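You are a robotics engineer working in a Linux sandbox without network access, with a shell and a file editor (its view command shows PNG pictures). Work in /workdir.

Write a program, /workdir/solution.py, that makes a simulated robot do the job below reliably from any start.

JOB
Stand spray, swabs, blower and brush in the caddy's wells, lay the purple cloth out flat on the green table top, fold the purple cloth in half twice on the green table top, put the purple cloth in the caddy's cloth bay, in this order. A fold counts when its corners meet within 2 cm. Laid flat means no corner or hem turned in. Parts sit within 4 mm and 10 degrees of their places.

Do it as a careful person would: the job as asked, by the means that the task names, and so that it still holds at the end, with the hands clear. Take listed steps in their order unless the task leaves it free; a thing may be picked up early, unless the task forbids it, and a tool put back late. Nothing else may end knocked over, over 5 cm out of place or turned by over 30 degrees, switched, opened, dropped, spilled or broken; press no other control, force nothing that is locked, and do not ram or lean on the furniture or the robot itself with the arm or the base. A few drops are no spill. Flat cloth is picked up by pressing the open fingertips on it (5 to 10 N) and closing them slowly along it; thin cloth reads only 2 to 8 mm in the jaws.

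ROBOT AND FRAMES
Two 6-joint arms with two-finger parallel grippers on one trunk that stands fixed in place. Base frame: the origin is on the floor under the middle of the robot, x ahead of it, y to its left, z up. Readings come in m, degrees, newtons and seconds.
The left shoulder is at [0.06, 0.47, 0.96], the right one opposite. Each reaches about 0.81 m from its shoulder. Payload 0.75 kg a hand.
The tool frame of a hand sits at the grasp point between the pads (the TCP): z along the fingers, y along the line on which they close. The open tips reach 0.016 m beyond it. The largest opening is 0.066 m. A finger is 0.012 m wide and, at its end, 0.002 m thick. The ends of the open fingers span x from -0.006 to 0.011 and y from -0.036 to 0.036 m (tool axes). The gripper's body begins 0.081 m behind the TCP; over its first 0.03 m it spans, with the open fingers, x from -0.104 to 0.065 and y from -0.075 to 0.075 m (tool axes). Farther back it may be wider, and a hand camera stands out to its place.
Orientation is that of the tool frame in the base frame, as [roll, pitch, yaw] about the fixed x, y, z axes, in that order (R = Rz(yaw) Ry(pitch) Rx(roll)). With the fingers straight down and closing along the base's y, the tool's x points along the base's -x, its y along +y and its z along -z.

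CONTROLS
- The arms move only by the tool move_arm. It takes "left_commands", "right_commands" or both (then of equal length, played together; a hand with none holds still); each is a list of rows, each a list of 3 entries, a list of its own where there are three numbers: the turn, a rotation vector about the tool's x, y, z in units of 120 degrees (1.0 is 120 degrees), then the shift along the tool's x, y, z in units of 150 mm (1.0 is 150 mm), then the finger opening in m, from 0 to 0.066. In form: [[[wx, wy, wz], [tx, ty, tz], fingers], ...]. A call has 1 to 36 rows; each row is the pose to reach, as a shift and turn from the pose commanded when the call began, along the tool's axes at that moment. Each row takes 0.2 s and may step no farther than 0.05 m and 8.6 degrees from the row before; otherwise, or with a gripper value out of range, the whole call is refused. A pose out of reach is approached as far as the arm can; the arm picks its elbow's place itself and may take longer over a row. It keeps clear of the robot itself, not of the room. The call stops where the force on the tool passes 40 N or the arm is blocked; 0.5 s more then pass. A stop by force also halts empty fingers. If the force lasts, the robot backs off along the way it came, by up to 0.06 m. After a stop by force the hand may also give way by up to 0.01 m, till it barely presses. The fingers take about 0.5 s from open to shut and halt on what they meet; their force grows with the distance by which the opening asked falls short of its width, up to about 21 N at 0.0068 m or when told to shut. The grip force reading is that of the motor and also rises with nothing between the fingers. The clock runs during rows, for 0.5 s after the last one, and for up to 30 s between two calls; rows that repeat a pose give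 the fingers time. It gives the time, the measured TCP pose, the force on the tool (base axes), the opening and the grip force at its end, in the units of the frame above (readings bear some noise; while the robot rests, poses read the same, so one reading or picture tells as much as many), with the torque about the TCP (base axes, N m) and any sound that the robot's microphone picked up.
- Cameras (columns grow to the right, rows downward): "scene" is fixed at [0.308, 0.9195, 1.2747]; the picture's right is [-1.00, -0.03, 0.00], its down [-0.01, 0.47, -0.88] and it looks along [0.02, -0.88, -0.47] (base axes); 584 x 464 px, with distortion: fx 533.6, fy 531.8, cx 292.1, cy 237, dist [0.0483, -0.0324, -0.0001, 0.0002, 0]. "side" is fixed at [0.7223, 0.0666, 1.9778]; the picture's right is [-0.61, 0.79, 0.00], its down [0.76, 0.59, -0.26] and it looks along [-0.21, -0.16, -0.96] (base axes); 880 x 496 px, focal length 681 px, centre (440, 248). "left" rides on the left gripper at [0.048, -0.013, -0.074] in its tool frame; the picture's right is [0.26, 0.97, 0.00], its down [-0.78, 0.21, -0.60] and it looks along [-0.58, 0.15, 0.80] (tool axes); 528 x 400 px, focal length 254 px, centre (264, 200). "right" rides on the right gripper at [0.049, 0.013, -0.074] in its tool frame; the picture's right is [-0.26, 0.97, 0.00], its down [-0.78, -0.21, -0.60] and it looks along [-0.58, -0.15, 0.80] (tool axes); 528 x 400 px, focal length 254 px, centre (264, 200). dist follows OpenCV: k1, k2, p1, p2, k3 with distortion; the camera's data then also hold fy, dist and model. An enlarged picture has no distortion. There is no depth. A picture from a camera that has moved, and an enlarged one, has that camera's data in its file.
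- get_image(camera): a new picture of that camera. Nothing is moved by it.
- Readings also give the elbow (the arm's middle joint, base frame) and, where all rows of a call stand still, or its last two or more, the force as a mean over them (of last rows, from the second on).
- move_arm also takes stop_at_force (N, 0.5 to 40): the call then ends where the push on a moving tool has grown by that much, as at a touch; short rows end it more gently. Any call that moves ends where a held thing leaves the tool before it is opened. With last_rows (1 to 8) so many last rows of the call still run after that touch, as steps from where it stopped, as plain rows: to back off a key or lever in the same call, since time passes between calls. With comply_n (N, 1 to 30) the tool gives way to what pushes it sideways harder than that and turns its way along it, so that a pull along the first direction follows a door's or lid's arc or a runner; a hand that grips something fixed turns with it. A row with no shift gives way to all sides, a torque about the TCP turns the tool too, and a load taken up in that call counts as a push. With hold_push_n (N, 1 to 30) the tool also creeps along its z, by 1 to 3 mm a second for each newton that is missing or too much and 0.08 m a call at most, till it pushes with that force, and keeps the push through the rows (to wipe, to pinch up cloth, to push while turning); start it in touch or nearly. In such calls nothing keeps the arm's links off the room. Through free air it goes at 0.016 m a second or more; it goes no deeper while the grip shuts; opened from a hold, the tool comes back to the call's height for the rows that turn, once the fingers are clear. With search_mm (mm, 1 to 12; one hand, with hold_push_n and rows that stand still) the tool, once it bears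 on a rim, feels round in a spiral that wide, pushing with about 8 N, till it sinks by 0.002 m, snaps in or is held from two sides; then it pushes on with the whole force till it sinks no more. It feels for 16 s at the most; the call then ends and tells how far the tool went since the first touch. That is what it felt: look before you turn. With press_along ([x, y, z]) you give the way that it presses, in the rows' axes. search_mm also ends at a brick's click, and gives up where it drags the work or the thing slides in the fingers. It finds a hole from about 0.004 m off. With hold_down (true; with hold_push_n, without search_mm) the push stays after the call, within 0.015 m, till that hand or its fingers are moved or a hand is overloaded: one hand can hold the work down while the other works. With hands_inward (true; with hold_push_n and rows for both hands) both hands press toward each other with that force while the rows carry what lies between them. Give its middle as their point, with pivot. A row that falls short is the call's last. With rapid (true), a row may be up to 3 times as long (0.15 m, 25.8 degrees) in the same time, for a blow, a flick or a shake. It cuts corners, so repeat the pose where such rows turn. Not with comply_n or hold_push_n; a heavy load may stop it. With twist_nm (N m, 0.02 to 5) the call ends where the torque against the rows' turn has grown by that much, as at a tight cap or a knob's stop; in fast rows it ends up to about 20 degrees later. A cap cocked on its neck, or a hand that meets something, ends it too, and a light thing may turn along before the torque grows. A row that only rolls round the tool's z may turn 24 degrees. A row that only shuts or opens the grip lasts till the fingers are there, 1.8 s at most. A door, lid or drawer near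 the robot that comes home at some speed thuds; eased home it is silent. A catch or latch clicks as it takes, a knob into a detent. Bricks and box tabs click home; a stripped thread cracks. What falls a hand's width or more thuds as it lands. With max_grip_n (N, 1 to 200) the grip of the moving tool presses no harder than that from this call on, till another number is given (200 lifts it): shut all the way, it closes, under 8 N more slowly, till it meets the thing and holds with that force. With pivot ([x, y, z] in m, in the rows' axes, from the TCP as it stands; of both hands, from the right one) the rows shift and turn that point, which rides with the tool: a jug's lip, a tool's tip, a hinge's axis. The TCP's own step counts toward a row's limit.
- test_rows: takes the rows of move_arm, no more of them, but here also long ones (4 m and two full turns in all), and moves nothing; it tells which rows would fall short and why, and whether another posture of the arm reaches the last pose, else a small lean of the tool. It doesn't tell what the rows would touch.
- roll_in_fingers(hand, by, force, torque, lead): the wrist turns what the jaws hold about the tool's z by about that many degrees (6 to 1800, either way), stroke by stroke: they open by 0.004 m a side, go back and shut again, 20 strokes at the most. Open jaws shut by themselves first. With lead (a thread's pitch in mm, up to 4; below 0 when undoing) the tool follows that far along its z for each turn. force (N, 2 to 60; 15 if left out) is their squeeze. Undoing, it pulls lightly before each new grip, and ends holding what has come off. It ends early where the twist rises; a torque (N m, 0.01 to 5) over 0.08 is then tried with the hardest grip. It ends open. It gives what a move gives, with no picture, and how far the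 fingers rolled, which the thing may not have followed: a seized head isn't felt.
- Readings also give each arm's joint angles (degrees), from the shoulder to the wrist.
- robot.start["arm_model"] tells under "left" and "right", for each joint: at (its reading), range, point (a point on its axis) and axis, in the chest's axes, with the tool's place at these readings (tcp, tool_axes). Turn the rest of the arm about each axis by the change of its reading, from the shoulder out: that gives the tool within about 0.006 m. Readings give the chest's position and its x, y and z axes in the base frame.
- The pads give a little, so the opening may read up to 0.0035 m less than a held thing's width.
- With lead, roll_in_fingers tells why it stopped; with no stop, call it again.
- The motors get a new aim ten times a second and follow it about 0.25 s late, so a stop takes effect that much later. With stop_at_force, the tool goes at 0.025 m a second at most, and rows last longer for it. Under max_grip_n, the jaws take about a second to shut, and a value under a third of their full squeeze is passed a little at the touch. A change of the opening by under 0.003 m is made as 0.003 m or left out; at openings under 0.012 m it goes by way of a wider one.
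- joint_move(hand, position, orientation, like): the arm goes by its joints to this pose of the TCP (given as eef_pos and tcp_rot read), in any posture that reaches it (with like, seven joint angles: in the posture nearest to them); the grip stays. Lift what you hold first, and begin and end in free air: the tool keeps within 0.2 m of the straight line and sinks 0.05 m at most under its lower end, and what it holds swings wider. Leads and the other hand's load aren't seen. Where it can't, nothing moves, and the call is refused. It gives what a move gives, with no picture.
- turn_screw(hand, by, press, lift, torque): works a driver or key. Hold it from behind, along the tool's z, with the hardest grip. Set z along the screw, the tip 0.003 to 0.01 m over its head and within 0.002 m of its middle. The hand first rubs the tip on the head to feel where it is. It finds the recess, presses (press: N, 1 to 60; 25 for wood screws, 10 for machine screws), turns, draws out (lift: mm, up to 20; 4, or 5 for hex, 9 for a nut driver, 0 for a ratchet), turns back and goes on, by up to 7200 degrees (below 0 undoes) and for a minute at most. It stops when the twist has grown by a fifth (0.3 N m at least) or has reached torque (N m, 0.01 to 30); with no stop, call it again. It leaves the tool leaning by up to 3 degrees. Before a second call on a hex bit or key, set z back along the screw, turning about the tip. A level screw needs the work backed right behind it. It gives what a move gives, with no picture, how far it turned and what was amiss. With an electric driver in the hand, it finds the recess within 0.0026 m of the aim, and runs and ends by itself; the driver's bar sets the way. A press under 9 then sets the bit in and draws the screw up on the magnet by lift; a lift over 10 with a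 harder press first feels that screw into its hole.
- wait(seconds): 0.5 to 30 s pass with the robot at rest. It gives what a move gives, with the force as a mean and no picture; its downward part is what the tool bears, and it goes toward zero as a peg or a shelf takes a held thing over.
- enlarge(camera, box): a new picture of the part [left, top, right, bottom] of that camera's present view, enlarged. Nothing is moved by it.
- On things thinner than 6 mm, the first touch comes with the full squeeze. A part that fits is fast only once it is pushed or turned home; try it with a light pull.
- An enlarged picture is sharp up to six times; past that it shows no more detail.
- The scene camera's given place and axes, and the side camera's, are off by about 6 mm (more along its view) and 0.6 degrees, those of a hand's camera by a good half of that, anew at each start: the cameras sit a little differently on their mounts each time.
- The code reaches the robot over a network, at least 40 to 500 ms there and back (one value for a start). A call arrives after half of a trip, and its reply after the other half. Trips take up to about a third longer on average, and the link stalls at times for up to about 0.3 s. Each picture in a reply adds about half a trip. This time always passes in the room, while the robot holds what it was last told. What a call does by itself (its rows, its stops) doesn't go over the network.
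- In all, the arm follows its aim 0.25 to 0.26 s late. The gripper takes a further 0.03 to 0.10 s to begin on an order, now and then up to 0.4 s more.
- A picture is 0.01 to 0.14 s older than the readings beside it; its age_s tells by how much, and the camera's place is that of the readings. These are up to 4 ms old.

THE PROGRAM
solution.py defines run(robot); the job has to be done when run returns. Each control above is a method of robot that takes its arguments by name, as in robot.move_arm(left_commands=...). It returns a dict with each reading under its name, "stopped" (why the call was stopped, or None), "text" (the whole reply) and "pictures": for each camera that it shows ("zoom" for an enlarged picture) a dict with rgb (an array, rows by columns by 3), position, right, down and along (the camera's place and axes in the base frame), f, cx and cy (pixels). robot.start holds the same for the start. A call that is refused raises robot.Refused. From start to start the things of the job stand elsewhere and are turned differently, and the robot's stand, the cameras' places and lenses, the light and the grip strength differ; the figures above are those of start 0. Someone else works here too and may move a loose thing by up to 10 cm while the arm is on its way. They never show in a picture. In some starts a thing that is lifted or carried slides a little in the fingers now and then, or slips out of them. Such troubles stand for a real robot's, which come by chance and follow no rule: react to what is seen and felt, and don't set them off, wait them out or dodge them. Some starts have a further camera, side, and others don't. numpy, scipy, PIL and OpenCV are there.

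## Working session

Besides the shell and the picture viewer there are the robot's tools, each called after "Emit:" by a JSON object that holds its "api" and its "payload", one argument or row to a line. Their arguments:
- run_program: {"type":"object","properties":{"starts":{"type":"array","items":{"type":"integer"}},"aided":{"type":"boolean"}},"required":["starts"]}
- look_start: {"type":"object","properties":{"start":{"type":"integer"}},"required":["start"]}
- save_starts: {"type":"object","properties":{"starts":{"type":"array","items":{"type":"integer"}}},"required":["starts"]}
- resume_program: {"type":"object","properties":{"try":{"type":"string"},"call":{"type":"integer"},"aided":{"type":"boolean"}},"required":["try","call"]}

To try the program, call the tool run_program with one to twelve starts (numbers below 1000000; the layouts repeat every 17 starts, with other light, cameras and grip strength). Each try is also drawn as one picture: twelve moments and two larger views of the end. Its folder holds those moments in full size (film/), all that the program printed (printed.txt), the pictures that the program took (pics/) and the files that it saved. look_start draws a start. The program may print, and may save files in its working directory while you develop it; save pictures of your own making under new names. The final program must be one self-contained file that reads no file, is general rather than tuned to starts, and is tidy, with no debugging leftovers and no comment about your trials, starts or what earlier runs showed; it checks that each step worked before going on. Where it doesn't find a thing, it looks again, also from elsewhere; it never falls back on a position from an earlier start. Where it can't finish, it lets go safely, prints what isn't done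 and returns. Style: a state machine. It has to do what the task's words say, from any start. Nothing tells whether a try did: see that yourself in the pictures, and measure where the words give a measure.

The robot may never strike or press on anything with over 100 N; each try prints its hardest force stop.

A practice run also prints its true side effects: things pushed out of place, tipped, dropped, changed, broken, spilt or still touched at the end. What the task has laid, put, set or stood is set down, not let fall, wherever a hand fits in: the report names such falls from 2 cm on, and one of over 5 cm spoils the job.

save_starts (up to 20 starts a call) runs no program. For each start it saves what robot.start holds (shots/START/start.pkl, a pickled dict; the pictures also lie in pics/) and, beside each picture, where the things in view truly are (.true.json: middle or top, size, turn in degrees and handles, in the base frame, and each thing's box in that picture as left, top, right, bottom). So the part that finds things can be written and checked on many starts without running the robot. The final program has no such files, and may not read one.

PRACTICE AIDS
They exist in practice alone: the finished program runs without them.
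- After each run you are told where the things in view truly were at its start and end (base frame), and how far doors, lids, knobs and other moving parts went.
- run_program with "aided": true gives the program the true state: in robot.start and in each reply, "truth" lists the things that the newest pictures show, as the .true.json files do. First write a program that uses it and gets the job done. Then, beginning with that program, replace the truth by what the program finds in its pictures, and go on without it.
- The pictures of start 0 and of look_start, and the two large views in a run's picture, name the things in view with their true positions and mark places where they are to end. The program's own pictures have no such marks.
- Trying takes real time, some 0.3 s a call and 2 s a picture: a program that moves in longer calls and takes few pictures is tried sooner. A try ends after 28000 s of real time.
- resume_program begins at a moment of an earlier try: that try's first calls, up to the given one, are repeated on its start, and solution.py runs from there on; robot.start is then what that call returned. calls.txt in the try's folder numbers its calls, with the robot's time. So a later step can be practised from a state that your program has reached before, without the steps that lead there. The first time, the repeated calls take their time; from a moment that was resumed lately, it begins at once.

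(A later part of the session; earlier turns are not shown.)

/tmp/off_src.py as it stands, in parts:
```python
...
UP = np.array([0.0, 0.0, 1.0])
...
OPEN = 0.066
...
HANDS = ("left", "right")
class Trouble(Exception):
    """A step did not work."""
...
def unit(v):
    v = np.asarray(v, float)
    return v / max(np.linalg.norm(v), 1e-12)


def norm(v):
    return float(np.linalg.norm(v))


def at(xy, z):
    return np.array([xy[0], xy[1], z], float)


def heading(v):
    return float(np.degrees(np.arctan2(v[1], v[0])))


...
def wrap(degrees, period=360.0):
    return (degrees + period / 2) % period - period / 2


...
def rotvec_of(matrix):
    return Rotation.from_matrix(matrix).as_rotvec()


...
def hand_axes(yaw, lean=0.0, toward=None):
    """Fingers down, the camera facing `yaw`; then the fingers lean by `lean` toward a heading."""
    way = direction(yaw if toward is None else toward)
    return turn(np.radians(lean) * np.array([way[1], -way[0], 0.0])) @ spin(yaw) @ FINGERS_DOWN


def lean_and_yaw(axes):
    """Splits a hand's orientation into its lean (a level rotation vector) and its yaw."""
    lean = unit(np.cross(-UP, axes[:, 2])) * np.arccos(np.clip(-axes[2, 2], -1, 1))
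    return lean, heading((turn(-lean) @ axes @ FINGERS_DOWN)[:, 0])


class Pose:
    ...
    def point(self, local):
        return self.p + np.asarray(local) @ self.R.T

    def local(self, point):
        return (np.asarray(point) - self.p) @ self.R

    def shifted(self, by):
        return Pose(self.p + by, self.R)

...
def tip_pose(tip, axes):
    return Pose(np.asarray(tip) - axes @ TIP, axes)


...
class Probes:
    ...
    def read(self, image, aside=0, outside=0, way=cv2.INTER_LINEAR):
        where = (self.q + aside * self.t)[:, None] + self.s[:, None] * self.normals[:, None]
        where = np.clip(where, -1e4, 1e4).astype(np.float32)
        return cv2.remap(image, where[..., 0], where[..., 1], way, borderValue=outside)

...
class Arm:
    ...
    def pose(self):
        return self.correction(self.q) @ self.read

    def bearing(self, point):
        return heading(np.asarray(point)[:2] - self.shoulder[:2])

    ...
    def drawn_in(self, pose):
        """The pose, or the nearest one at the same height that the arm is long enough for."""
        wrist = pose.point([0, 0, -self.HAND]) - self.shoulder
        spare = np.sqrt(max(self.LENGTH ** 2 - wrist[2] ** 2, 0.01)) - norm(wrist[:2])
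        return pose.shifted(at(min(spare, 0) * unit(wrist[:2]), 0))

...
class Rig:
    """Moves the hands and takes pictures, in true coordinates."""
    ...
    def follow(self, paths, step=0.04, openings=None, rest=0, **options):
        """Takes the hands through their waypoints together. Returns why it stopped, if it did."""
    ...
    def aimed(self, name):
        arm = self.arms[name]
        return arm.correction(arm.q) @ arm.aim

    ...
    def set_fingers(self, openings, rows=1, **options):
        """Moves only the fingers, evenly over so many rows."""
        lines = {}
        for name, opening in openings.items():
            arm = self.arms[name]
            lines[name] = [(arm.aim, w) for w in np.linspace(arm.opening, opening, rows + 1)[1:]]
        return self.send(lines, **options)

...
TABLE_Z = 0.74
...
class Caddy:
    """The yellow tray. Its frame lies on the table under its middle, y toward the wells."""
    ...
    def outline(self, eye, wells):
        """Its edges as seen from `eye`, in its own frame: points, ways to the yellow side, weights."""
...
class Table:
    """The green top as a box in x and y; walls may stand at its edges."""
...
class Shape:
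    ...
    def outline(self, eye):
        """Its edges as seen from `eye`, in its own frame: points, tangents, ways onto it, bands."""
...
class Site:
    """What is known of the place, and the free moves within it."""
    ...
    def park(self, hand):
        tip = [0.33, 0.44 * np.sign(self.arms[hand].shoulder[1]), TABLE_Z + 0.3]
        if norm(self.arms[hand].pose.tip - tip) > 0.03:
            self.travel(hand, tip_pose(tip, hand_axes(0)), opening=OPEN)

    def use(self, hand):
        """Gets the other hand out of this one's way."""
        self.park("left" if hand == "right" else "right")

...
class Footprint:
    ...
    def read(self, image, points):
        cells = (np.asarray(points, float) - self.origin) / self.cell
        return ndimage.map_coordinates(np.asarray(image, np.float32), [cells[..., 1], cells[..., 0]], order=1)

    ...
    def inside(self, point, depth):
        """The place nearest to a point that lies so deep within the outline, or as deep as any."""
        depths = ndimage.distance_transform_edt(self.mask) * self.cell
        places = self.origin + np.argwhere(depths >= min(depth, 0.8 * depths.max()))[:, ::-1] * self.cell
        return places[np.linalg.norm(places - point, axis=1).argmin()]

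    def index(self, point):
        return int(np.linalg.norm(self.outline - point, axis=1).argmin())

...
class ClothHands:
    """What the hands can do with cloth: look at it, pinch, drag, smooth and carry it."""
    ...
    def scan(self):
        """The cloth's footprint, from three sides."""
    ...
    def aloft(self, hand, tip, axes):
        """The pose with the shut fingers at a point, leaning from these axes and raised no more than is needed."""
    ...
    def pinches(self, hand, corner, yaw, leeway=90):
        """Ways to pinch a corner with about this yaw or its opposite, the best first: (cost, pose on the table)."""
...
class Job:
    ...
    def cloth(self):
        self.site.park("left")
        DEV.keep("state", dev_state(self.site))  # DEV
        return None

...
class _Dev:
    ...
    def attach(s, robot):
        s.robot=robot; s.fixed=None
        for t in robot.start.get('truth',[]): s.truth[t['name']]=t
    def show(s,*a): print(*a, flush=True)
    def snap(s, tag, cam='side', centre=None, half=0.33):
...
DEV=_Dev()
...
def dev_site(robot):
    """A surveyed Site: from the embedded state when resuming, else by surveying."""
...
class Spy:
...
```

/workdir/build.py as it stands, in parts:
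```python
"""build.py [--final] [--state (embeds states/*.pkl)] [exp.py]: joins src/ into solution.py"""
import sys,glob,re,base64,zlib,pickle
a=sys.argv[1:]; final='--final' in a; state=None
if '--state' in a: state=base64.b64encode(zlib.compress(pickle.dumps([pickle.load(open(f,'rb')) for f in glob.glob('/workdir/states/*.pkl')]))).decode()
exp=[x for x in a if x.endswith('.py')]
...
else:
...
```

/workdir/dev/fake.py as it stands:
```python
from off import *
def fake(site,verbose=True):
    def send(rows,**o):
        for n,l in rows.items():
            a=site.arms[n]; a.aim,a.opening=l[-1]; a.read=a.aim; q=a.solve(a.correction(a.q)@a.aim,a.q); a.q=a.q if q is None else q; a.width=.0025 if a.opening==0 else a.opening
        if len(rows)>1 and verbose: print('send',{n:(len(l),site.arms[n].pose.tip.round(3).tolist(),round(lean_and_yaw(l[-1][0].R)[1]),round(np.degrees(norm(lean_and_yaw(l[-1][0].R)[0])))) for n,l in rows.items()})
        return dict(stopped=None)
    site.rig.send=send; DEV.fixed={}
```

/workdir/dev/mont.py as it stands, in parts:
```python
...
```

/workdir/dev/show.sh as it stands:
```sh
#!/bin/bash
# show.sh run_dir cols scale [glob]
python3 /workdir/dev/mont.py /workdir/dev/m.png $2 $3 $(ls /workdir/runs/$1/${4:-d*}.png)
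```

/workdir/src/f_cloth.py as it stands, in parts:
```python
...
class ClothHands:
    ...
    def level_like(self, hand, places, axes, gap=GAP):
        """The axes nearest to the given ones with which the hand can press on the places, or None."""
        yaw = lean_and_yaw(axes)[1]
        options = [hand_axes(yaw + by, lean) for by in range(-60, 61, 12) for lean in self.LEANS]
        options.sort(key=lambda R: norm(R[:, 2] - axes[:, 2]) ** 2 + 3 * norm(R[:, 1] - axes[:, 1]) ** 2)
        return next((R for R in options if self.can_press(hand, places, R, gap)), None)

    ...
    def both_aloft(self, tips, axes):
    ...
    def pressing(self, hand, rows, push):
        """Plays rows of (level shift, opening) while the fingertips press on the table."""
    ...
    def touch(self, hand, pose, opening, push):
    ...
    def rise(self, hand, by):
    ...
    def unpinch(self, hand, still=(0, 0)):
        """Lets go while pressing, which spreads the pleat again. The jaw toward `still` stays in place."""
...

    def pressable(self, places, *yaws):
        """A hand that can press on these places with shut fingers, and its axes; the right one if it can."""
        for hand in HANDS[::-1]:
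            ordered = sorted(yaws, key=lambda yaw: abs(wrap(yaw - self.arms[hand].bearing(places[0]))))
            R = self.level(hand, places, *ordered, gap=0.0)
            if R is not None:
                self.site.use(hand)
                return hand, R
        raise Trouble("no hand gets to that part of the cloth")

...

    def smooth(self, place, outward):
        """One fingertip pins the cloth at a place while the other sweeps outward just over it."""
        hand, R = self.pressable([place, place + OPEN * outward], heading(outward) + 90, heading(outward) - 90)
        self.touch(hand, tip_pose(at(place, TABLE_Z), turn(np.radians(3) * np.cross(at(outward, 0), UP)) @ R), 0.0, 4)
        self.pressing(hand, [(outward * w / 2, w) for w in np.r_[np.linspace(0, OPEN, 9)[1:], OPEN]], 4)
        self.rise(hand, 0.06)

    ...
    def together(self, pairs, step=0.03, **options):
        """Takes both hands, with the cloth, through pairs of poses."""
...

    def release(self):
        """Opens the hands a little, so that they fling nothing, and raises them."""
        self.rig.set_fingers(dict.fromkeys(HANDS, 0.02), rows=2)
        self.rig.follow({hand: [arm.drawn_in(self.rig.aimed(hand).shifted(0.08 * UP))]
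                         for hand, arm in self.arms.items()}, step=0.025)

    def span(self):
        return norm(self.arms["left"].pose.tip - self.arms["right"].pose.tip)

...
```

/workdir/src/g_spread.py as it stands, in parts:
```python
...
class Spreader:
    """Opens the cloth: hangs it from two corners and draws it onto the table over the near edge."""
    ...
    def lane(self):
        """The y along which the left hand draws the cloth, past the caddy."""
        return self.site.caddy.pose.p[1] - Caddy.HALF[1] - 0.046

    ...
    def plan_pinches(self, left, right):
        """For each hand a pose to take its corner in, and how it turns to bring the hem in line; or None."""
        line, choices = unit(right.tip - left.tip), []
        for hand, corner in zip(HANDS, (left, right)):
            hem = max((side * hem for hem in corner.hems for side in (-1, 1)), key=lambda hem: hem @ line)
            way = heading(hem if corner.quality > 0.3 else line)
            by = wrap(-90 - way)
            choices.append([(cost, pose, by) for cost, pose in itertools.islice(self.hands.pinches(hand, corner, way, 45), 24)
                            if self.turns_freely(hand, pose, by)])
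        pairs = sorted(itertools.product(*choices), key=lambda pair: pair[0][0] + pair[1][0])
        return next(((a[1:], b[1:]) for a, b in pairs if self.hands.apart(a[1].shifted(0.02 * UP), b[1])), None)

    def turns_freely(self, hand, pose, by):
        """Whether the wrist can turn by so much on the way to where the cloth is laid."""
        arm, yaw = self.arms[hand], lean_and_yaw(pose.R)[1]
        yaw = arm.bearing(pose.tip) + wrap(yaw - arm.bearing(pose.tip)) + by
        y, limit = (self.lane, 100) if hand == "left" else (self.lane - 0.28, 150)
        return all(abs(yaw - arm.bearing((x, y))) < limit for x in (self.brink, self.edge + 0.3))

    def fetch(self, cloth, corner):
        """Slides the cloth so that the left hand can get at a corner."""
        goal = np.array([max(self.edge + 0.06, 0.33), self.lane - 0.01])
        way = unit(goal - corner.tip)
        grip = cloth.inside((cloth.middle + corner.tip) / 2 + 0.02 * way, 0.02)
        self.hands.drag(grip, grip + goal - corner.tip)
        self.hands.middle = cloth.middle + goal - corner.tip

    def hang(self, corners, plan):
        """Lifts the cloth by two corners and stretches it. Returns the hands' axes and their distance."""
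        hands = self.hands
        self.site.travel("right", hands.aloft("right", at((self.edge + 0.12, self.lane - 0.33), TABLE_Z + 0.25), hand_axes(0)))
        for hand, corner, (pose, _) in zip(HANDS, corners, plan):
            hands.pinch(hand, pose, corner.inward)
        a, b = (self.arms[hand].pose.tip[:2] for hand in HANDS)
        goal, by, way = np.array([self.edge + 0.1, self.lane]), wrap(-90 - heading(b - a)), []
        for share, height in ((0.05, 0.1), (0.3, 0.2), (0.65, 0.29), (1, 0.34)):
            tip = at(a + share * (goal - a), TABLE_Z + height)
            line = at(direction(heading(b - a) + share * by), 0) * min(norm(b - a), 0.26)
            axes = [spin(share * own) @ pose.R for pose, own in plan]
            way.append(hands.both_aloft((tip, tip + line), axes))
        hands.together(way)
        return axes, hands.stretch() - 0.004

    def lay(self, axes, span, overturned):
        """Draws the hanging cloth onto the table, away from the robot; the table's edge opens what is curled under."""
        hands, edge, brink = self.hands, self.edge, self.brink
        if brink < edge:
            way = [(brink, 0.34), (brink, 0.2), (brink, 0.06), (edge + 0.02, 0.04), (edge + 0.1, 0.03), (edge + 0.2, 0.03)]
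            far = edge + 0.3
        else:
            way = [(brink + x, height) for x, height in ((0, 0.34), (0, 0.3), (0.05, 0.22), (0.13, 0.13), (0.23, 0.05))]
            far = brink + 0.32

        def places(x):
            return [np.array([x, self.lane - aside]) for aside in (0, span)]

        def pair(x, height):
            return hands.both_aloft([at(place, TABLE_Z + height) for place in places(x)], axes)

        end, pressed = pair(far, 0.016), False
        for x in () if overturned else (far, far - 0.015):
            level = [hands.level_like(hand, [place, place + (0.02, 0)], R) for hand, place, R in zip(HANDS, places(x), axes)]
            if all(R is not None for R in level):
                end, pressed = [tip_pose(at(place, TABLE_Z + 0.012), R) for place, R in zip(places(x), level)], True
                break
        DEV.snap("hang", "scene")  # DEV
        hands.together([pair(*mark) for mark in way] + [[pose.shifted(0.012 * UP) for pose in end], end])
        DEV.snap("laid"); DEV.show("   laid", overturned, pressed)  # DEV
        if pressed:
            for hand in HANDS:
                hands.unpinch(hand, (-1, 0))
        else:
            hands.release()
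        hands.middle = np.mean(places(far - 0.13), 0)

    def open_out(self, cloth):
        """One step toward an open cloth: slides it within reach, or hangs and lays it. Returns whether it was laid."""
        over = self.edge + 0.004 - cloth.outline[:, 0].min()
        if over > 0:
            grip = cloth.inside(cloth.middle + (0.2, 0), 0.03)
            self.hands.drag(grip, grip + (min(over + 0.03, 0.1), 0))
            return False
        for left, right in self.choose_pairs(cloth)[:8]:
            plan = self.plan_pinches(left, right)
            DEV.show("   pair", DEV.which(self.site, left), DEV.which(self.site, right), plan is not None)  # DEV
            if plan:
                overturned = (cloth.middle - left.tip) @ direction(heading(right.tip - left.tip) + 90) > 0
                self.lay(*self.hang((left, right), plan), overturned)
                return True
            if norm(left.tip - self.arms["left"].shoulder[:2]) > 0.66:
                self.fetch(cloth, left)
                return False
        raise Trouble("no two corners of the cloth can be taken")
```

```bash
cd /workdir && python3 - <<'EOF'
p='/workdir/src/f_cloth.py'; s=open(p).read()
s=s.replace("for by in range(-60, 61, 12) for lean in self.LEANS]","for by in (-24, -12, 0, 12, 24) for lean in self.LEANS]")
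a=s.index('    def pressable'); b=s.index('    def smooth')
s=s[:a]+'''    def pressable(self, places, yaws, gap):
        """A hand that can press on these places, and its axes; the right one if it can."""
        for hand in HANDS[::-1]:
            ordered = sorted(yaws, key=lambda yaw: abs(wrap(yaw - self.arms[hand].bearing(places[0]))))
            R = self.level(hand, places, *ordered, gap=gap)
            if R is not None:
                return hand, R
        raise Trouble("no hand gets to that part of the cloth")

    def slide(self, hand, by):
        """Slides the cloth on which the hand presses, and lifts the hand."""
        count = int(norm(by) / 0.012) + 1
        self.pressing(hand, [(by * (i + 1) / count, self.arms[hand].opening) for i in range(count)], 3)
        self.rise(hand, 0.06)

    def drag(self, start, by):
        """Presses on a spot of the cloth and slides it over the table."""
        hand, R = self.pressable([start, start + by], range(0, 360, 30), self.GAP)
        self.site.use(hand)
        self.touch(hand, tip_pose(at(start, TABLE_Z), R), self.GAP, 3)
        self.slide(hand, by)

'''+s[b:]
s=s.replace('''        hand, R = self.pressable([place, place + OPEN * outward], heading(outward) + 90, heading(outward) - 90)
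''','''        hand, R = self.pressable([place + OPEN / 2 * outward], heading(outward) + np.array([90, -90]), OPEN)
        self.site.use(hand)
''')
open(p,'w').write(s)
p='/workdir/src/g_spread.py'; s=open(p).read()
s=s.replace('''        return self.site.caddy.pose.p[1] - Caddy.HALF[1] - 0.046''','''        return self.site.caddy.pose.point(np.r_[Caddy.HALF, 0] * [[1, -1, 0], [-1, -1, 0]])[:, 1].min() - 0.046''')
s=s.replace('''        self.hands.drag(grip, grip + goal - corner.tip)
''','''        self.hands.drag(grip, goal - corner.tip)
''')
s=s.replace("self.hands.drag(grip, grip + (min(over + 0.03, 0.1), 0))","self.hands.drag(grip, np.array([min(over + 0.03, 0.1), 0]))")
a=s.index('    def lay('); b=s.index('    def open_out')
s=s[:a]+'''    def lay(self, axes, span, overturned):
        """Draws the hanging cloth onto the table, away from the robot; the table's edge opens what is curled under."""
        hands, edge, brink = self.hands, self.edge, self.brink
        if brink < edge:
            way, far = [(brink, 0.34), (brink, 0.2), (brink, 0.06), (edge + 0.02, 0.04), (edge + 0.1, 0.03)], edge + 0.3
        else:
            way = [(brink + x, height) for x, height in ((0, 0.34), (0, 0.3), (0.05, 0.22), (0.13, 0.13), (0.22, 0.05))]
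            far = brink + 0.29

        def places(x):
            return [np.array([x, self.lane - aside]) for aside in (0, span)]

        for x in np.arange(far, way[-1][0], -0.012):
            level = [hands.level_like(hand, [place, place + (0.02, 0)], R) for hand, place, R in zip(HANDS, places(x), axes)]
            if all(R is not None for R in level):
                end = [tip_pose(at(place, TABLE_Z + 0.012), R) for place, R in zip(places(x), level)]
                break
        else:
            x, overturned = way[-1][0] + 0.04, True
            end = hands.both_aloft([at(place, TABLE_Z + 0.016) for place in places(x)], axes)
        DEV.snap("hang", "scene")  # DEV
        hands.together([hands.both_aloft([at(place, TABLE_Z + height) for place in places(mark)], axes)
                        for mark, height in way] + [[pose.shifted(0.012 * UP) for pose in end], end])
        DEV.snap("laid"); DEV.show("   laid", overturned, "short %.3f" % (far - x), "t", DEV.time)  # DEV

        def let_go(hand):
            return hands.release(hand) if overturned else hands.unpinch(hand, (-1, 0))

        # The left arm may be too short to draw all of the cloth onto the table; then the right does the rest.
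        let_go("right")
        middle, rest = np.mean(places(x - 0.02), 0), np.array([far - x, 0])
        R = hands.level("right", [middle, middle + rest], 0, 15, 30) if far - x > 0.01 else None
        if R is not None:
            hands.touch("right", tip_pose(at(middle, TABLE_Z), R), hands.GAP, 3)
        let_go("left")
        if R is not None:
            hands.slide("right", rest)
        hands.middle = np.mean(places(far - 0.13), 0)

'''+s[b:]
open(p,'w').write(s)
p='/workdir/src/f_cloth.py'; s=open(p).read()
a=s.index('    def release'); b=s.index('    def span')
s=s[:a]+s[b:]
s=s.replace('''    def pressable(self''','''    def release(self, *hands):
        """Opens the fingers just a little, so that they push no cloth aside, and raises them."""
        self.rig.set_fingers(dict.fromkeys(hands, 0.02), rows=2)
        self.rig.follow({hand: [self.arms[hand].drawn_in(self.rig.aimed(hand).shifted(0.08 * UP))] for hand in hands},
                        step=0.025)

    def pressable(self''')
open(p,'w').write(s)
EOF
python3 dev/t_spread.py 0 3 8 12 14 1 6 2>&1 | cut -c1-200
```

```text
==== layout 0 [ 0.328 -0.648] [ 0.5544  0.1884 -0.0004]
   pair q1.00 q1.00 False
   pair q1.00 q1.00 False
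TROUBLE no hand gets to that part of the cloth
cpu 0.7
==== layout 3 [ 0.276 -0.644] [ 0.4977  0.1925 -0.001 ]
   pair q1.00 q1.00 True
   pinch left [ 0.315 -0.04 ] yaw -0 lean 10 0.0025
   pinch right [ 0.589 -0.041] yaw 15 lean 37 0.0025
send {'left': (17, [0.383, -0.023, 1.08], -91, 27), 'right': (17, [0.383, -0.283, 1.08], -74, 39)}
send {'left': (26, [0.51, -0.024, 0.752], -76, 44), 'right': (26, [0.51, -0.3, 0.752], -72, 39)}
   laid False short 0.072 t 0
cpu 0.8
==== layout 8 [ 0.32  -0.704] [0.5479 0.1485 0.0417]
   pair q1.00 q1.00 True
   pinch left [ 0.364 -0.089] yaw -15 lean 30 0.0025
   pinch right [ 0.633 -0.089] yaw 15 lean 37 0.0025
send {'left': (17, [0.402, -0.087, 1.096], -106, 47), 'right': (17, [0.427, -0.332, 1.08], -75, 37)}
send {'left': (26, [0.437, -0.071, 0.751], -75, 31), 'right': (26, [0.435, -0.348, 0.752], -74, 37)}
   laid False short 0.192 t 0
cpu 1.2
==== layout 12 [ 0.228 -0.648] [0.4535 0.1904 0.0035]
   pair q1.00 q1.00 True
   pinch left [ 0.267 -0.042] yaw -0 lean 0 0.0025
   pinch right [ 0.541 -0.043] yaw 15 lean 20 0.0025
send {'left': (17, [0.335, -0.026, 1.08], -90, 19), 'right': (17, [0.335, -0.286, 1.08], -73, 20)}
send {'left': (27, [0.511, -0.026, 0.752], -80, 42), 'right': (27, [0.511, -0.302, 0.752], -73, 20)}
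   laid False short 0.024 t 0
cpu 0.7
==== layout 14 [ 0.178 -0.648] [0.4035 0.1904 0.0035]
   pair q1.00 q1.00 True
   pinch left [ 0.227 -0.043] yaw 30 lean 30 0.0025
   pinch right [ 0.497 -0.042] yaw -0 lean 10 0.0025
send {'left': (18, [0.285, -0.026, 1.08], -61, 13), 'right': (18, [0.285, -0.286, 1.08], -88, 10)}
send {'left': (23, [0.505, -0.026, 0.752], -61, 29), 'right': (23, [0.505, -0.302, 0.752], -88, 10)}
   laid False short 0.000 t 0
cpu 0.5
==== layout 1 [ 0.276 -0.694] [0.4899 0.1502 0.0329]
   pair q1.00 q1.00 True
   pinch left [ 0.32  -0.086] yaw -15 lean 20 0.0025
   pinch right [ 0.594 -0.086] yaw 0 lean 30 0.0025
send {'left': (17, [0.383, -0.069, 1.08], -109, 37), 'right': (17, [0.383, -0.328, 1.081], -94, 29)}
send {'left': (26, [0.463, -0.069, 0.752], -83, 43), 'right': (26, [0.463, -0.348, 0.752], -97, 30)}
   laid False short 0.120 t 0
cpu 1.0
==== layout 6 [ 0.228 -0.698] [0.4535 0.1404 0.0035]
   pair q1.00 q1.00 True
   pinch left [ 0.277 -0.093] yaw -30 lean 10 0.0025
   pinch right [ 0.547 -0.092] yaw 0 lean 20 0.0025
send {'left': (18, [0.335, -0.076, 1.08], -122, 29), 'right': (18, [0.335, -0.336, 1.08], -88, 20)}
send {'left': (26, [0.415, -0.076, 0.752], -97, 36), 'right': (26, [0.415, -0.352, 0.752], -88, 20)}
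   laid False short 0.120 t 0
cpu 0.9
```

```bash
cd /workdir && python3 - <<'EOF'
p='/workdir/src/g_spread.py'; s=open(p).read()
a=s.index('    def fetch('); b=s.index('    def hang(')
s=s[:a]+'''    def shift_for(self, cloth, places):
        """The slide that keeps the cloth on the free table and brings two of its places within the hands' reach."""
        shifts = np.stack(np.meshgrid(*[np.arange(-0.4, 0.4, 0.005)] * 2), -1).reshape(-1, 2)
        low, high = cloth.outline.min(0) + shifts, cloth.outline.max(0) + shifts
        cost = 0.05 * np.linalg.norm(shifts, axis=1)
        cost += 10 * (np.maximum(max(self.edge, Site.STAND_X + 0.03) + 0.012 - low[:, 0], 0)
                      + np.maximum(high[:, 1] - self.lane - 0.015, 0))
        for hand, place in zip(HANDS, places):
            cost += 10 * np.maximum(np.linalg.norm(place + shifts - self.arms[hand].shoulder[:2], axis=1) - 0.56, 0) ** 2
        return shifts[cost.argmin()]

    def shift(self, cloth, by):
        """Slides the whole cloth, by a spot ahead of its middle."""
        ahead = 0.55 * ((cloth.outline - cloth.middle) @ unit(by)).max()
        self.hands.drag(cloth.inside(cloth.middle + ahead * unit(by), 0.025), by)
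        self.hands.middle = cloth.middle + by

'''+s[b:]
s=s.replace('''            grip = cloth.inside(cloth.middle + (0.2, 0), 0.03)
            self.hands.drag(grip, np.array([min(over + 0.03, 0.1), 0]))
''','''            self.shift(cloth, np.array([min(over + 0.03, 0.1), 0]))
''')
s=s.replace('''            if norm(left.tip - self.arms["left"].shoulder[:2]) > 0.66:
                self.fetch(cloth, left)
                return False
''','''            by = self.shift_for(cloth, (left.tip, right.tip))
            if norm(by) > 0.025:
                DEV.show("   shift", by)  # DEV
                self.shift(cloth, by)
                return False
''')
s=s.replace('''            choices.append([(cost, pose, by) for cost, pose in itertools.islice(self.hands.pinches(hand, corner, way, 45), 24)
                            if self.turns_freely(hand, pose, by)])
''','''            options = itertools.islice(self.hands.pinches(hand, corner, way, 45), 24)
            turns = ((cost, pose, self.turn_for(hand, pose, by)) for cost, pose in options)
            choices.append([option for option in turns if option[2] is not None])
''')
a=s.index('    def turns_freely('); b=s.index('    def shift_for(')
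s=s[:a]+'''    def turn_for(self, hand, pose, by):
        """The turn of about `by` that the wrist can make on the way to where the cloth is laid, or None."""
        arm, yaw = self.arms[hand], lean_and_yaw(pose.R)[1]
        yaw = arm.bearing(pose.tip) + wrap(yaw - arm.bearing(pose.tip))
        end = np.clip(yaw + by, *((-84, -40) if hand == "left" else (-110, 130)))
        return end - yaw if abs(end - yaw - by) < 50 else None

'''+s[b:]
open(p,'w').write(s)
EOF
python3 dev/t_spread.py 0 3 8 12 14 1 6 2>&1 | cut -c1-200
cat > exp/r.py <<'EOF'
def run(robot):
    robot=Spy(robot); site=dev_site(robot); H=ClothHands(site); S=Spreader(H); rig=site.rig
    for i in range(3):
        fp=H.scan()
        if S.open_out(fp): break
    fp=H.scan(); DEV.snap('end')
    print('END',DEV.calls)
EOF
python3 build.py --state exp/r.py
```

```text
==== layout 0 [ 0.328 -0.648] [ 0.5544  0.1884 -0.0004]
   pair q1.00 q1.00 False
   shift [-0.01  -0.085]
cpu 0.3
==== layout 3 [ 0.276 -0.644] [ 0.4977  0.1925 -0.001 ]
   pair q1.00 q1.00 True
   pinch left [ 0.315 -0.04 ] yaw -0 lean 10 0.0025
   pinch right [ 0.589 -0.041] yaw 15 lean 37 0.0025
send {'left': (17, [0.383, -0.023, 1.08], -84, 27), 'right': (17, [0.383, -0.283, 1.08], -74, 39)}
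send {'left': (26, [0.51, -0.024, 0.752], -70, 38), 'right': (26, [0.51, -0.3, 0.752], -72, 39)}
   laid False short 0.072 t 0
cpu 0.8
==== layout 8 [ 0.32  -0.704] [0.5479 0.1485 0.0417]
   pair q1.00 q1.00 True
   pinch left [ 0.364 -0.089] yaw -15 lean 30 0.0025
   pinch right [ 0.633 -0.089] yaw 15 lean 37 0.0025
send {'left': (17, [0.429, -0.072, 1.083], -82, 42), 'right': (17, [0.427, -0.332, 1.08], -75, 37)}
send {'left': (23, [0.447, -0.069, 0.749], -66, 31), 'right': (23, [0.447, -0.348, 0.752], -74, 37)}
   laid False short 0.180 t 0
cpu 1.1
==== layout 12 [ 0.228 -0.648] [0.4535 0.1904 0.0035]
   pair q1.00 q1.00 True
   pinch left [ 0.267 -0.042] yaw -0 lean 0 0.0025
   pinch right [ 0.541 -0.043] yaw 15 lean 20 0.0025
send {'left': (17, [0.335, -0.026, 1.08], -84, 19), 'right': (17, [0.335, -0.286, 1.08], -73, 20)}
send {'left': (27, [0.511, -0.026, 0.752], -73, 36), 'right': (27, [0.511, -0.302, 0.752], -73, 20)}
   laid False short 0.024 t 0
cpu 0.7
==== layout 14 [ 0.178 -0.648] [0.4035 0.1904 0.0035]
   pair q1.00 q1.00 True
   pinch left [ 0.227 -0.043] yaw 30 lean 30 0.0025
   pinch right [ 0.497 -0.042] yaw -0 lean 10 0.0025
send {'left': (18, [0.285, -0.026, 1.08], -61, 13), 'right': (18, [0.285, -0.286, 1.08], -88, 10)}
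send {'left': (23, [0.505, -0.026, 0.752], -61, 29), 'right': (23, [0.505, -0.302, 0.752], -88, 10)}
   laid False short 0.000 t 0
cpu 0.5
==== layout 1 [ 0.276 -0.694] [0.4899 0.1502 0.0329]
   pair q1.00 q1.00 True
   pinch left [ 0.32  -0.086] yaw -15 lean 20 0.0025
   pinch right [ 0.594 -0.086] yaw 0 lean 30 0.0025
send {'left': (17, [0.383, -0.069, 1.08], -87, 36), 'right': (17, [0.383, -0.328, 1.081], -94, 29)}
send {'left': (25, [0.475, -0.069, 0.752], -75, 43), 'right': (25, [0.475, -0.348, 0.752], -97, 30)}
   laid False short 0.108 t 0
cpu 1.0
==== layout 6 [ 0.228 -0.698] [0.4535 0.1404 0.0035]
   pair q1.00 q1.00 True
   pinch left [ 0.277 -0.093] yaw -30 lean 10 0.0025
   pinch right [ 0.547 -0.092] yaw 0 lean 20 0.0025
send {'left': (18, [0.335, -0.076, 1.08], -85, 28), 'right': (18, [0.335, -0.336, 1.08], -88, 20)}
send {'left': (26, [0.463, -0.076, 0.752], -73, 36), 'right': (26, [0.463, -0.352, 0.752], -88, 20)}
   laid False short 0.072 t 0
cpu 0.8
built 2313 lines
```

Emit:
{"api": "resume_program", "payload": {
  "try": "033_start3",
  "call": 244,
  "aided": true
}}

```text
start 3: the program ran to its end; ended at 532 s after 64 calls; force stops 0; side effects: none; picture: runs/043_start3/film.png
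truly, at the start (base frame, m): blue spray bottle middle [0.345, 0.308, 0.79], turned 56.0 degrees; white swab pot middle [0.314, 0.147, 0.777], turned -174.0 degrees; red dust blower middle [0.334, 0.236, 0.794], turned -68.0 degrees; dusting brush middle [0.306, 0.041, 0.793], turned -149.0 degrees; purple cloth middle [0.588, -0.215, 0.753], its own corners [[0.579, -0.1, 0.75], [0.541, -0.179, 0.741], [0.562, -0.341, 0.741], [0.681, -0.206, 0.741]], 24% lying open; green table top top [0.536, -0.108, 0.74], turned 90.0 degrees; caddy's cloth bay top [0.5, 0.126, 0.744], turned -90.0 degrees; yellow cleaning caddy middle [0.5, 0.19, 0.753], turned -90.0 degrees
truly, at the end (base frame, m): blue spray bottle middle [0.345, 0.308, 0.79], turned 56.0 degrees; white swab pot middle [0.314, 0.147, 0.777], turned -174.0 degrees; red dust blower middle [0.334, 0.236, 0.794], turned -68.0 degrees; dusting brush middle [0.304, 0.042, 0.793], turned -148.0 degrees; purple cloth middle [0.306, -0.096, 0.706], its own corners [[0.257, 0.055, 0.599], [0.403, 0.0, 0.746], [0.428, -0.223, 0.742], [0.293, -0.227, 0.607]], 37% lying open; green table top top [0.536, -0.108, 0.74], turned 90.0 degrees; caddy's cloth bay top [0.5, 0.126, 0.744], turned -90.0 degrees; yellow cleaning caddy middle [0.5, 0.19, 0.753], turned -90.0 degrees
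   scan d000 area 1.00  open 0.93 [[292, -282, 7], [356, -28, 11], [613, 16, 1], [559, -251, 1]]
   pair #1+35 q0.00 #2+2 q0.25 True
   pinch left [ 0.357 -0.022] yaw 5 lean 20 0.0
   pinch left [ 0.357 -0.022] yaw 5 lean 20 0.0
   pinch left [ 0.357 -0.022] yaw 5 lean 20 0.0017
   pinch right [ 0.589 -0.006] yaw 35 lean 43 0.0019
   stretch 0.221 0.226
  snap 1 hang [[0.397, 0.022, 0.835], [0.42, -0.003, 1.087], [0.393, -0.269, 1.089], [0.385, -0.212, 0.839]] 0.12 1.1 {}
  snap 2 laid [[0.27, -0.006, 0.62], [0.389, 0.002, 0.85], [0.363, -0.276, 0.921], [0.288, -0.281, 0.69]] 0.33 0.925 {}
   laid False short 0.072 t 497.0
   scan d003 area 0.37  open 0.37 [[255, 58, -141], [401, 3, 6], [425, -220, 2], [290, -224, -133]]
  snap 4 end [[0.257, 0.055, 0.599], [0.403, 0.0, 0.746], [0.428, -0.223, 0.742], [0.293, -0.227, 0.607]] 0.37 0.791 {}
END 64
```

```bash
cd /workdir; dev/show.sh 043_start3 3 1; tail -32 runs/043_start3/calls.txt | cut -c1-220
```

```text
277 478.1 s move_arm
278 479.9 s move_arm
279 482.3 s move_arm
280 483.2 s move_arm
281 487.8 s move_arm
282 491.2 s move_arm
283 491.5 s enlarge
284 495.3 s move_arm
285 497.0 s move_arm
286 497.0 s enlarge
287 498.9 s move_arm
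288 500.5 s move_arm
289 501.9 s move_arm
290 505.1 s move_arm
291 506.3 s move_arm
292 508.1 s move_arm
293 509.9 s move_arm
294 511.4 s move_arm
295 512.6 s move_arm
296 514.6 s move_arm
297 515.8 s move_arm
298 518.9 s move_arm
299 526.3 s move_arm
300 526.4 s get_image
301 527.7 s move_arm
302 527.7 s get_image
303 527.9 s enlarge
304 529.9 s move_arm
305 530.0 s enlarge
306 531.7 s move_arm
307 531.8 s enlarge
308 532.1 s enlarge
```

View /workdir/dev/m.png

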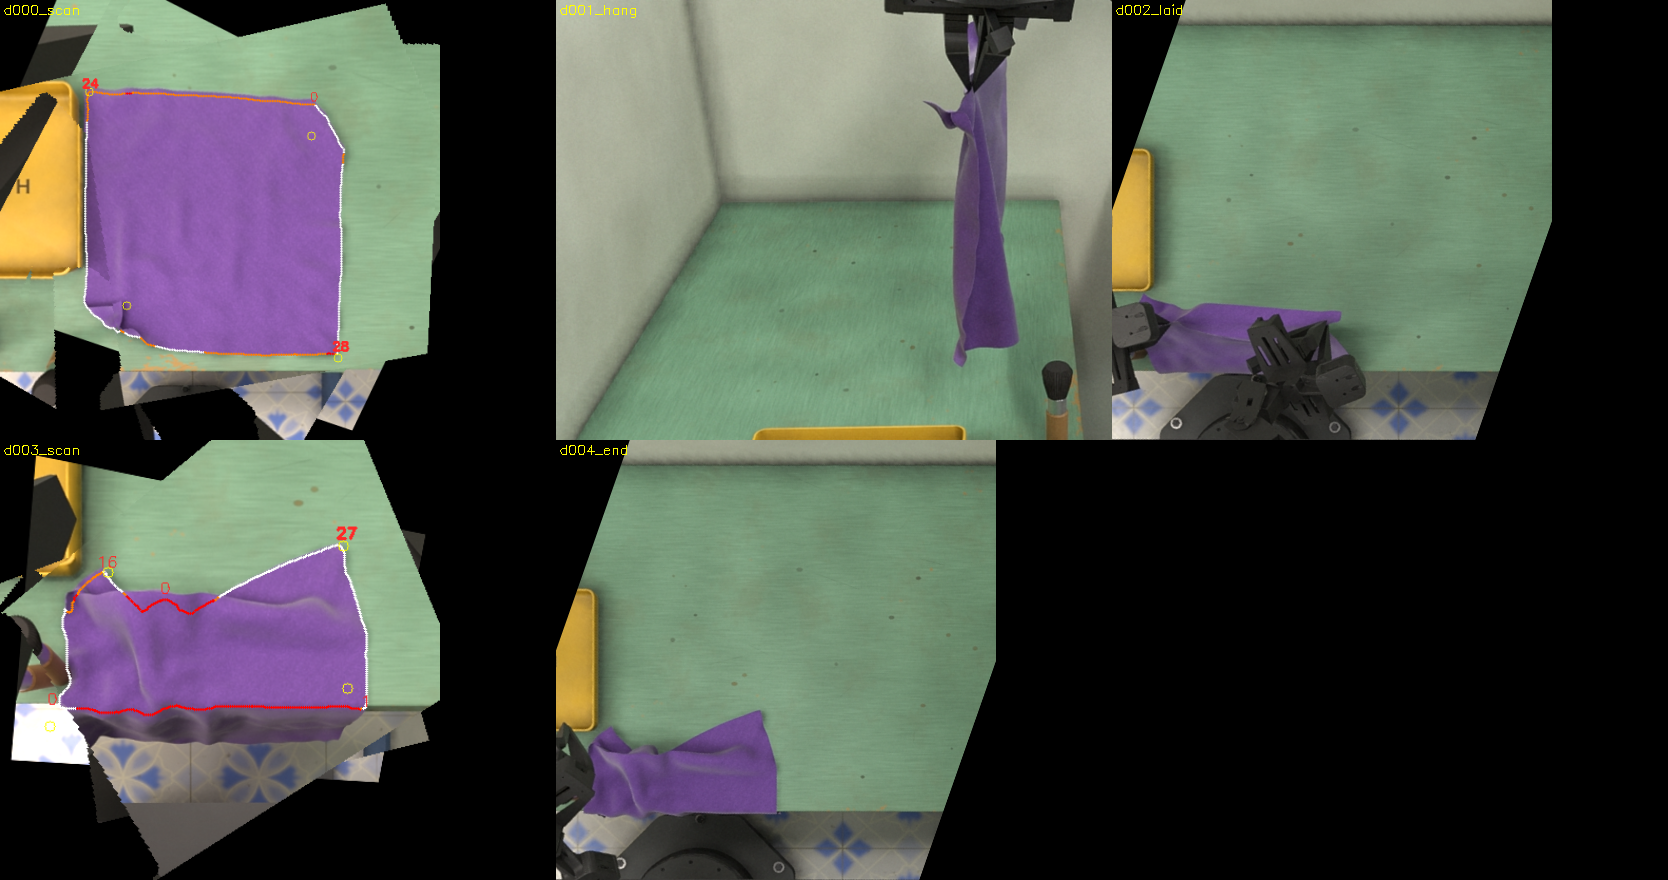

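```bash
cd /workdir && ls runs/043_start3 runs/043_start3/film | head -60; cat runs/043_start3/printed.txt | head -5
```

```text
runs/043_start3:
calls.txt
d000_scan.png
d001_hang.png
d002_laid.png
d003_scan.png
d004_end.png
film
film.png
pics
printed.txt
solution.py
state.pkl
v001_scan.pkl
v002_scan.pkl
v003_scan.pkl
v004_scan.pkl
v005_scan.pkl
v006_scan.pkl

runs/043_start3/film:
00_424s.png
01_424s.png
02_424s.png
03_447s.png
04_447s.png
05_472s.png
06_472s.png
07_497s.png
08_497s.png
09_526s.png
10_526s.png
11_532s.png
   scan d000 area 1.00  open 0.93 [[292, -282, 7], [356, -28, 11], [613, 16, 1], [559, -251, 1]]
   pair #1+35 q0.00 #2+2 q0.25 True
   pinch left [ 0.357 -0.022] yaw 5 lean 20 0.0
   pinch left [ 0.357 -0.022] yaw 5 lean 20 0.0
   pinch left [ 0.357 -0.022] yaw 5 lean 20 0.0017
```

View /workdir/runs/043_start3/film.png

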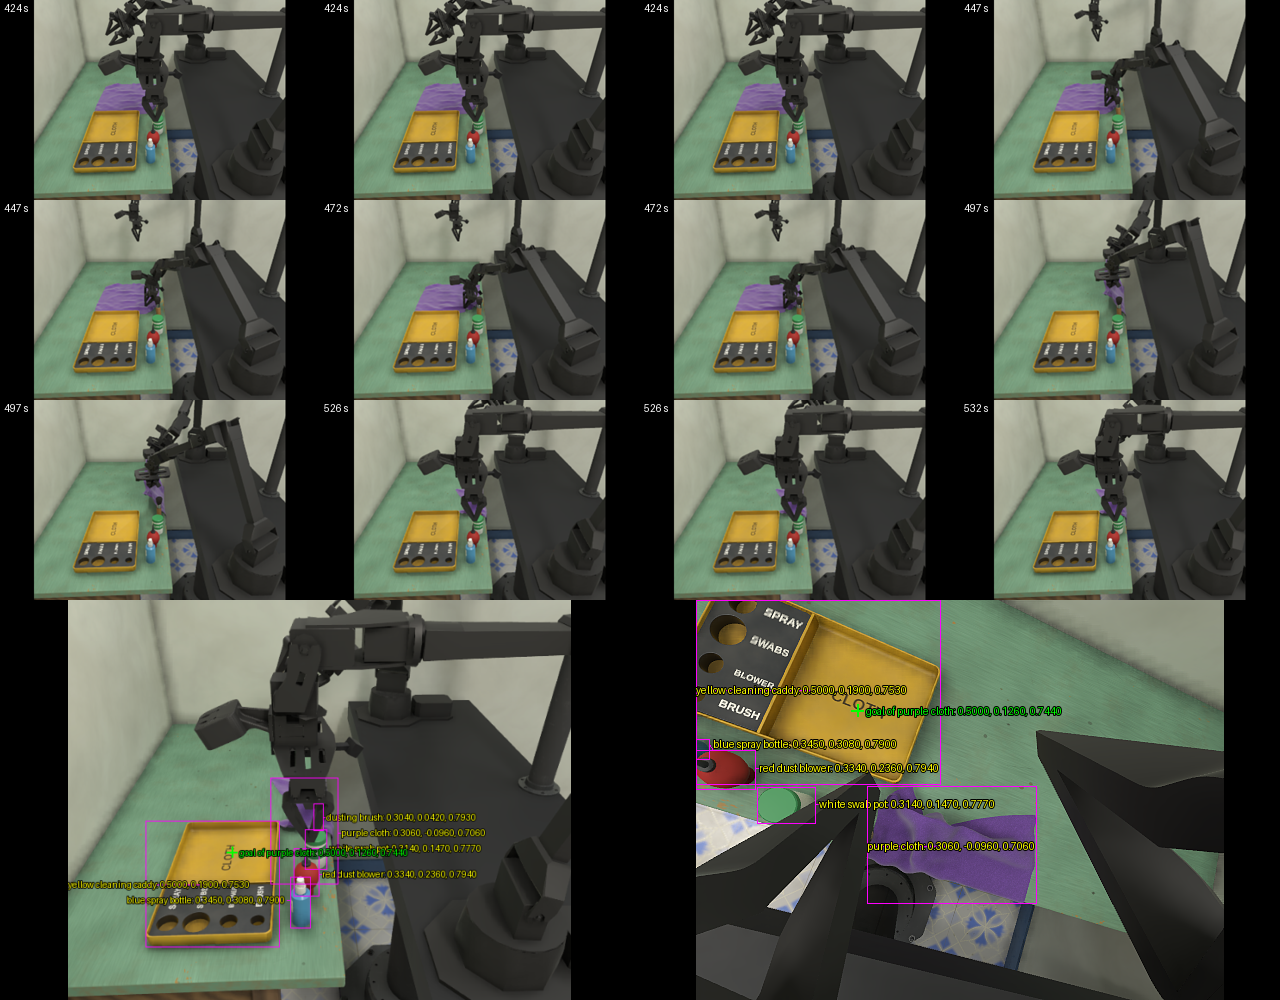

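```bash
cd /workdir && cat > exp/r.py <<'EOF'
def run(robot):
    robot=Spy(robot); DEV.attach(robot); rig=Rig(robot); site=Site(rig)
    site.caddy=Caddy(.5,.19,0); site.table=Table.__new__(Table); site.table.low,site.table.high=np.array([.276,-.644]),np.array([.787,.42])
    H=ClothHands(site)
    site.park('left'); site.park('right')
    import re
    def short(t): return ' | '.join(l for l in t.splitlines() if not re.match(r'\s*(left_|right_|chest|time_s)',l))[:420]
    for hand,y,cases in (('right',-.25,[(-55,43),(-75,37),(-90,30),(-90,10),(-55,20),(0,0),(45,0),(90,0),(90,30),(130,20)]),('left',-.024,[(-84,20),(-84,0),(-50,0),(-50,30)])):
      for yaw,lean in cases:
        arm=site.arms[hand]; R=hand_axes(yaw,lean)
        ps=[H.aloft(hand,np.array([x,y,TABLE_Z+h]),R) for x,h in ((.38,.34),(.248,.34),(.248,.2),(.248,.06),(.3,.04))]
        rows=[[(np.degrees(rotvec_of(arm.aim.R.T@p.R))/120).tolist(),(arm.aim.local(p.p)/.15).tolist(),0.0] for p in ps]
        try: r=robot.test_rows(**{hand+'_commands':rows}); t=short(r['text'])
        except robot.Refused as e: t='REF '+str(e)
        print(hand,yaw,lean,[(round(lean_and_yaw(p.R)[1]),round(np.degrees(norm(lean_and_yaw(p.R)[0])))) for p in ps],t)
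    axes=[hand_axes(-84,20),hand_axes(-55,43)]
    pair=lambda x,h:H.both_aloft([np.array([x,y,TABLE_Z+h]) for y in (-.024,-.246)],axes)
    rig.set_fingers(dict.fromkeys(HANDS,0.0))
    for m in ((.383,.34),(.248,.34),(.248,.2),(.248,.1)):
        p=pair(*m); rig.follow({h:[q] for h,q in zip(HANDS,p)},.03); print(m,[(a.read.p-a.aim.p).round(3) for a in site.arms.values()],[np.degrees(a.q).round() for a in site.arms.values()],short(rig.reply['text']))
        if any(norm(a.read.p-a.aim.p)>.03 for a in site.arms.values()): break
EOF
python3 build.py exp/r.py
```

```text
built 2327 lines
```

Emit:
{"api": "run_program", "payload": {
  "starts": [4]
}}

```text
start 4: the program ran to its end; ended at 19 s after 21 calls; force stops 0; side effects: none; picture: runs/044_start4/film.png
truly, at the start (base frame, m): blue spray bottle middle [0.47, 0.416, 0.79], turned 52.0 degrees; white swab pot middle [0.353, 0.114, 0.777], turned -90.0 degrees; red dust blower middle [0.34, -0.086, 0.794], turned 46.0 degrees; dusting brush middle [0.345, 0.265, 0.793], turned 165.0 degrees; purple cloth middle [0.505, -0.21, 0.756], its own corners [[0.49, -0.1, 0.741], [0.473, -0.185, 0.74], [0.472, -0.333, 0.741], [0.578, -0.176, 0.741]], 21% lying open; green table top top [0.536, -0.108, 0.74], turned 90.0 degrees; caddy's cloth bay top [0.5, 0.126, 0.744], turned -90.0 degrees; yellow cleaning caddy middle [0.5, 0.19, 0.753], turned -90.0 degrees
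truly, at the end (base frame, m): blue spray bottle middle [0.47, 0.416, 0.79], turned 52.0 degrees; white swab pot middle [0.353, 0.114, 0.777], turned -90.0 degrees; red dust blower middle [0.34, -0.086, 0.794], turned 46.0 degrees; dusting brush middle [0.345, 0.265, 0.793], turned 165.0 degrees; purple cloth middle [0.505, -0.21, 0.756], its own corners [[0.49, -0.1, 0.741], [0.473, -0.185, 0.74], [0.472, -0.333, 0.741], [0.578, -0.176, 0.741]], 21% lying open; green table top top [0.536, -0.108, 0.74], turned 90.0 degrees; caddy's cloth bay top [0.5, 0.126, 0.744], turned -90.0 degrees; yellow cleaning caddy middle [0.5, 0.19, 0.753], turned -90.0 degrees
)] right hand would fall short: row 4, 5 (row 4: joint 6 at its end (1 is at the shoulder); short by 0.093 m and 52.0 degrees; another posture of the arm reaches the last pose)
right -75 37 [(-75, 37), (-75, 37), (-75, 37), (-72, 45), (-75, 37)] every row is in reach
right -90 30 [(-90, 30), (-90, 30), (-90, 30), (-90, 30), (-90, 30)] every row is in reach
right -90 10 [(-90, 10), (-90, 10), (-90, 10), (-90, 10), (-90, 10)] every row is in reach
right -55 20 [(-55, 20), (-55, 20), (-55, 20), (-55, 20), (-55, 20)] every row is in reach
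right 0 0 [(0, 0), (0, 0), (0, 0), (0, 0), (0, 0)] every row is in reach
right 45 0 [(45, 0), (45, 0), (45, 0), (45, 0), (45, 0)] every row is in reach
right 90 0 [(90, 0), (90, 0), (90, 0), (90, 0), (90, 0)] every row is in reach
right 90 30 [(90, 30), (90, 30), (90, 30), (90, 30), (90, 30)] every row is in reach
right 130 20 [(130, 20), (130, 20), (130, 20), (130, 20), (130, 20)] every row is in reach
left -84 20 [(-85, 27), (-84, 20), (-84, 20), (-84, 20), (-84, 20)] every row is in reach
left -84 0 [(-84, 24), (-84, 12), (-84, 0), (-84, 0), (-84, 0)] every row is in reach
left -50 0 [(-50, 24), (-50, 12), (-50, 0), (-50, 0), (-50, 0)] every row is in reach
left -50 30 [(-50, 30), (-50, 30), (-50, 30), (-50, 26), (-50, 30)] every row is in reach
(0.383, 0.34) [array([ 0.002,  0.001, -0.   ]), array([-0.002, -0.002, -0.001])] [array([ 53.,  34.,  36.,  11.,  84., -30.]), array([ 55.,  11.,  80., -40., 103., 105.])] left joints allow a turn about the tool's z of: [140.0, -200.0] | right joints allow a turn about the tool's z of: [70.0, -280.0]
(0.248, 0.34) [array([ 0.   , -0.005, -0.008]), array([ 0.002,  0.003, -0.003])] [array([ 67.,  24.,  54.,   6.,  84., -17.]), array([ 73.,   1.,  94., -35., 111., 122.])] left joints allow a turn about the tool's z of: [150.0, -190.0] | right joints allow a turn about the tool's z of: [50.0, -290.0]
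(0.248, 0.2) [array([-0.001, -0.002,  0.006]), array([0.   , 0.002, 0.005])] [array([ 67.,  22.,  81.,   6.,  58., -19.]), array([ 73.,   7., 112., -33.,  90., 137.])] left joints allow a turn about the tool's z of: [150.0, -190.0] | right joints allow a turn about the tool's z of: [30.0, -310.0]
(0.248, 0.1) [array([-0.   , -0.   ,  0.006]), array([0.002, 0.002, 0.005])] [array([ 67.,  29.,  90.,   8.,  42., -22.]), array([ 73.,  19., 118., -34.,  75., 147.])] left joints allow a turn about the tool's z of: [150.0, -190.0] | right joints allow a turn about the tool's z of: [20.0, -320.0]
```

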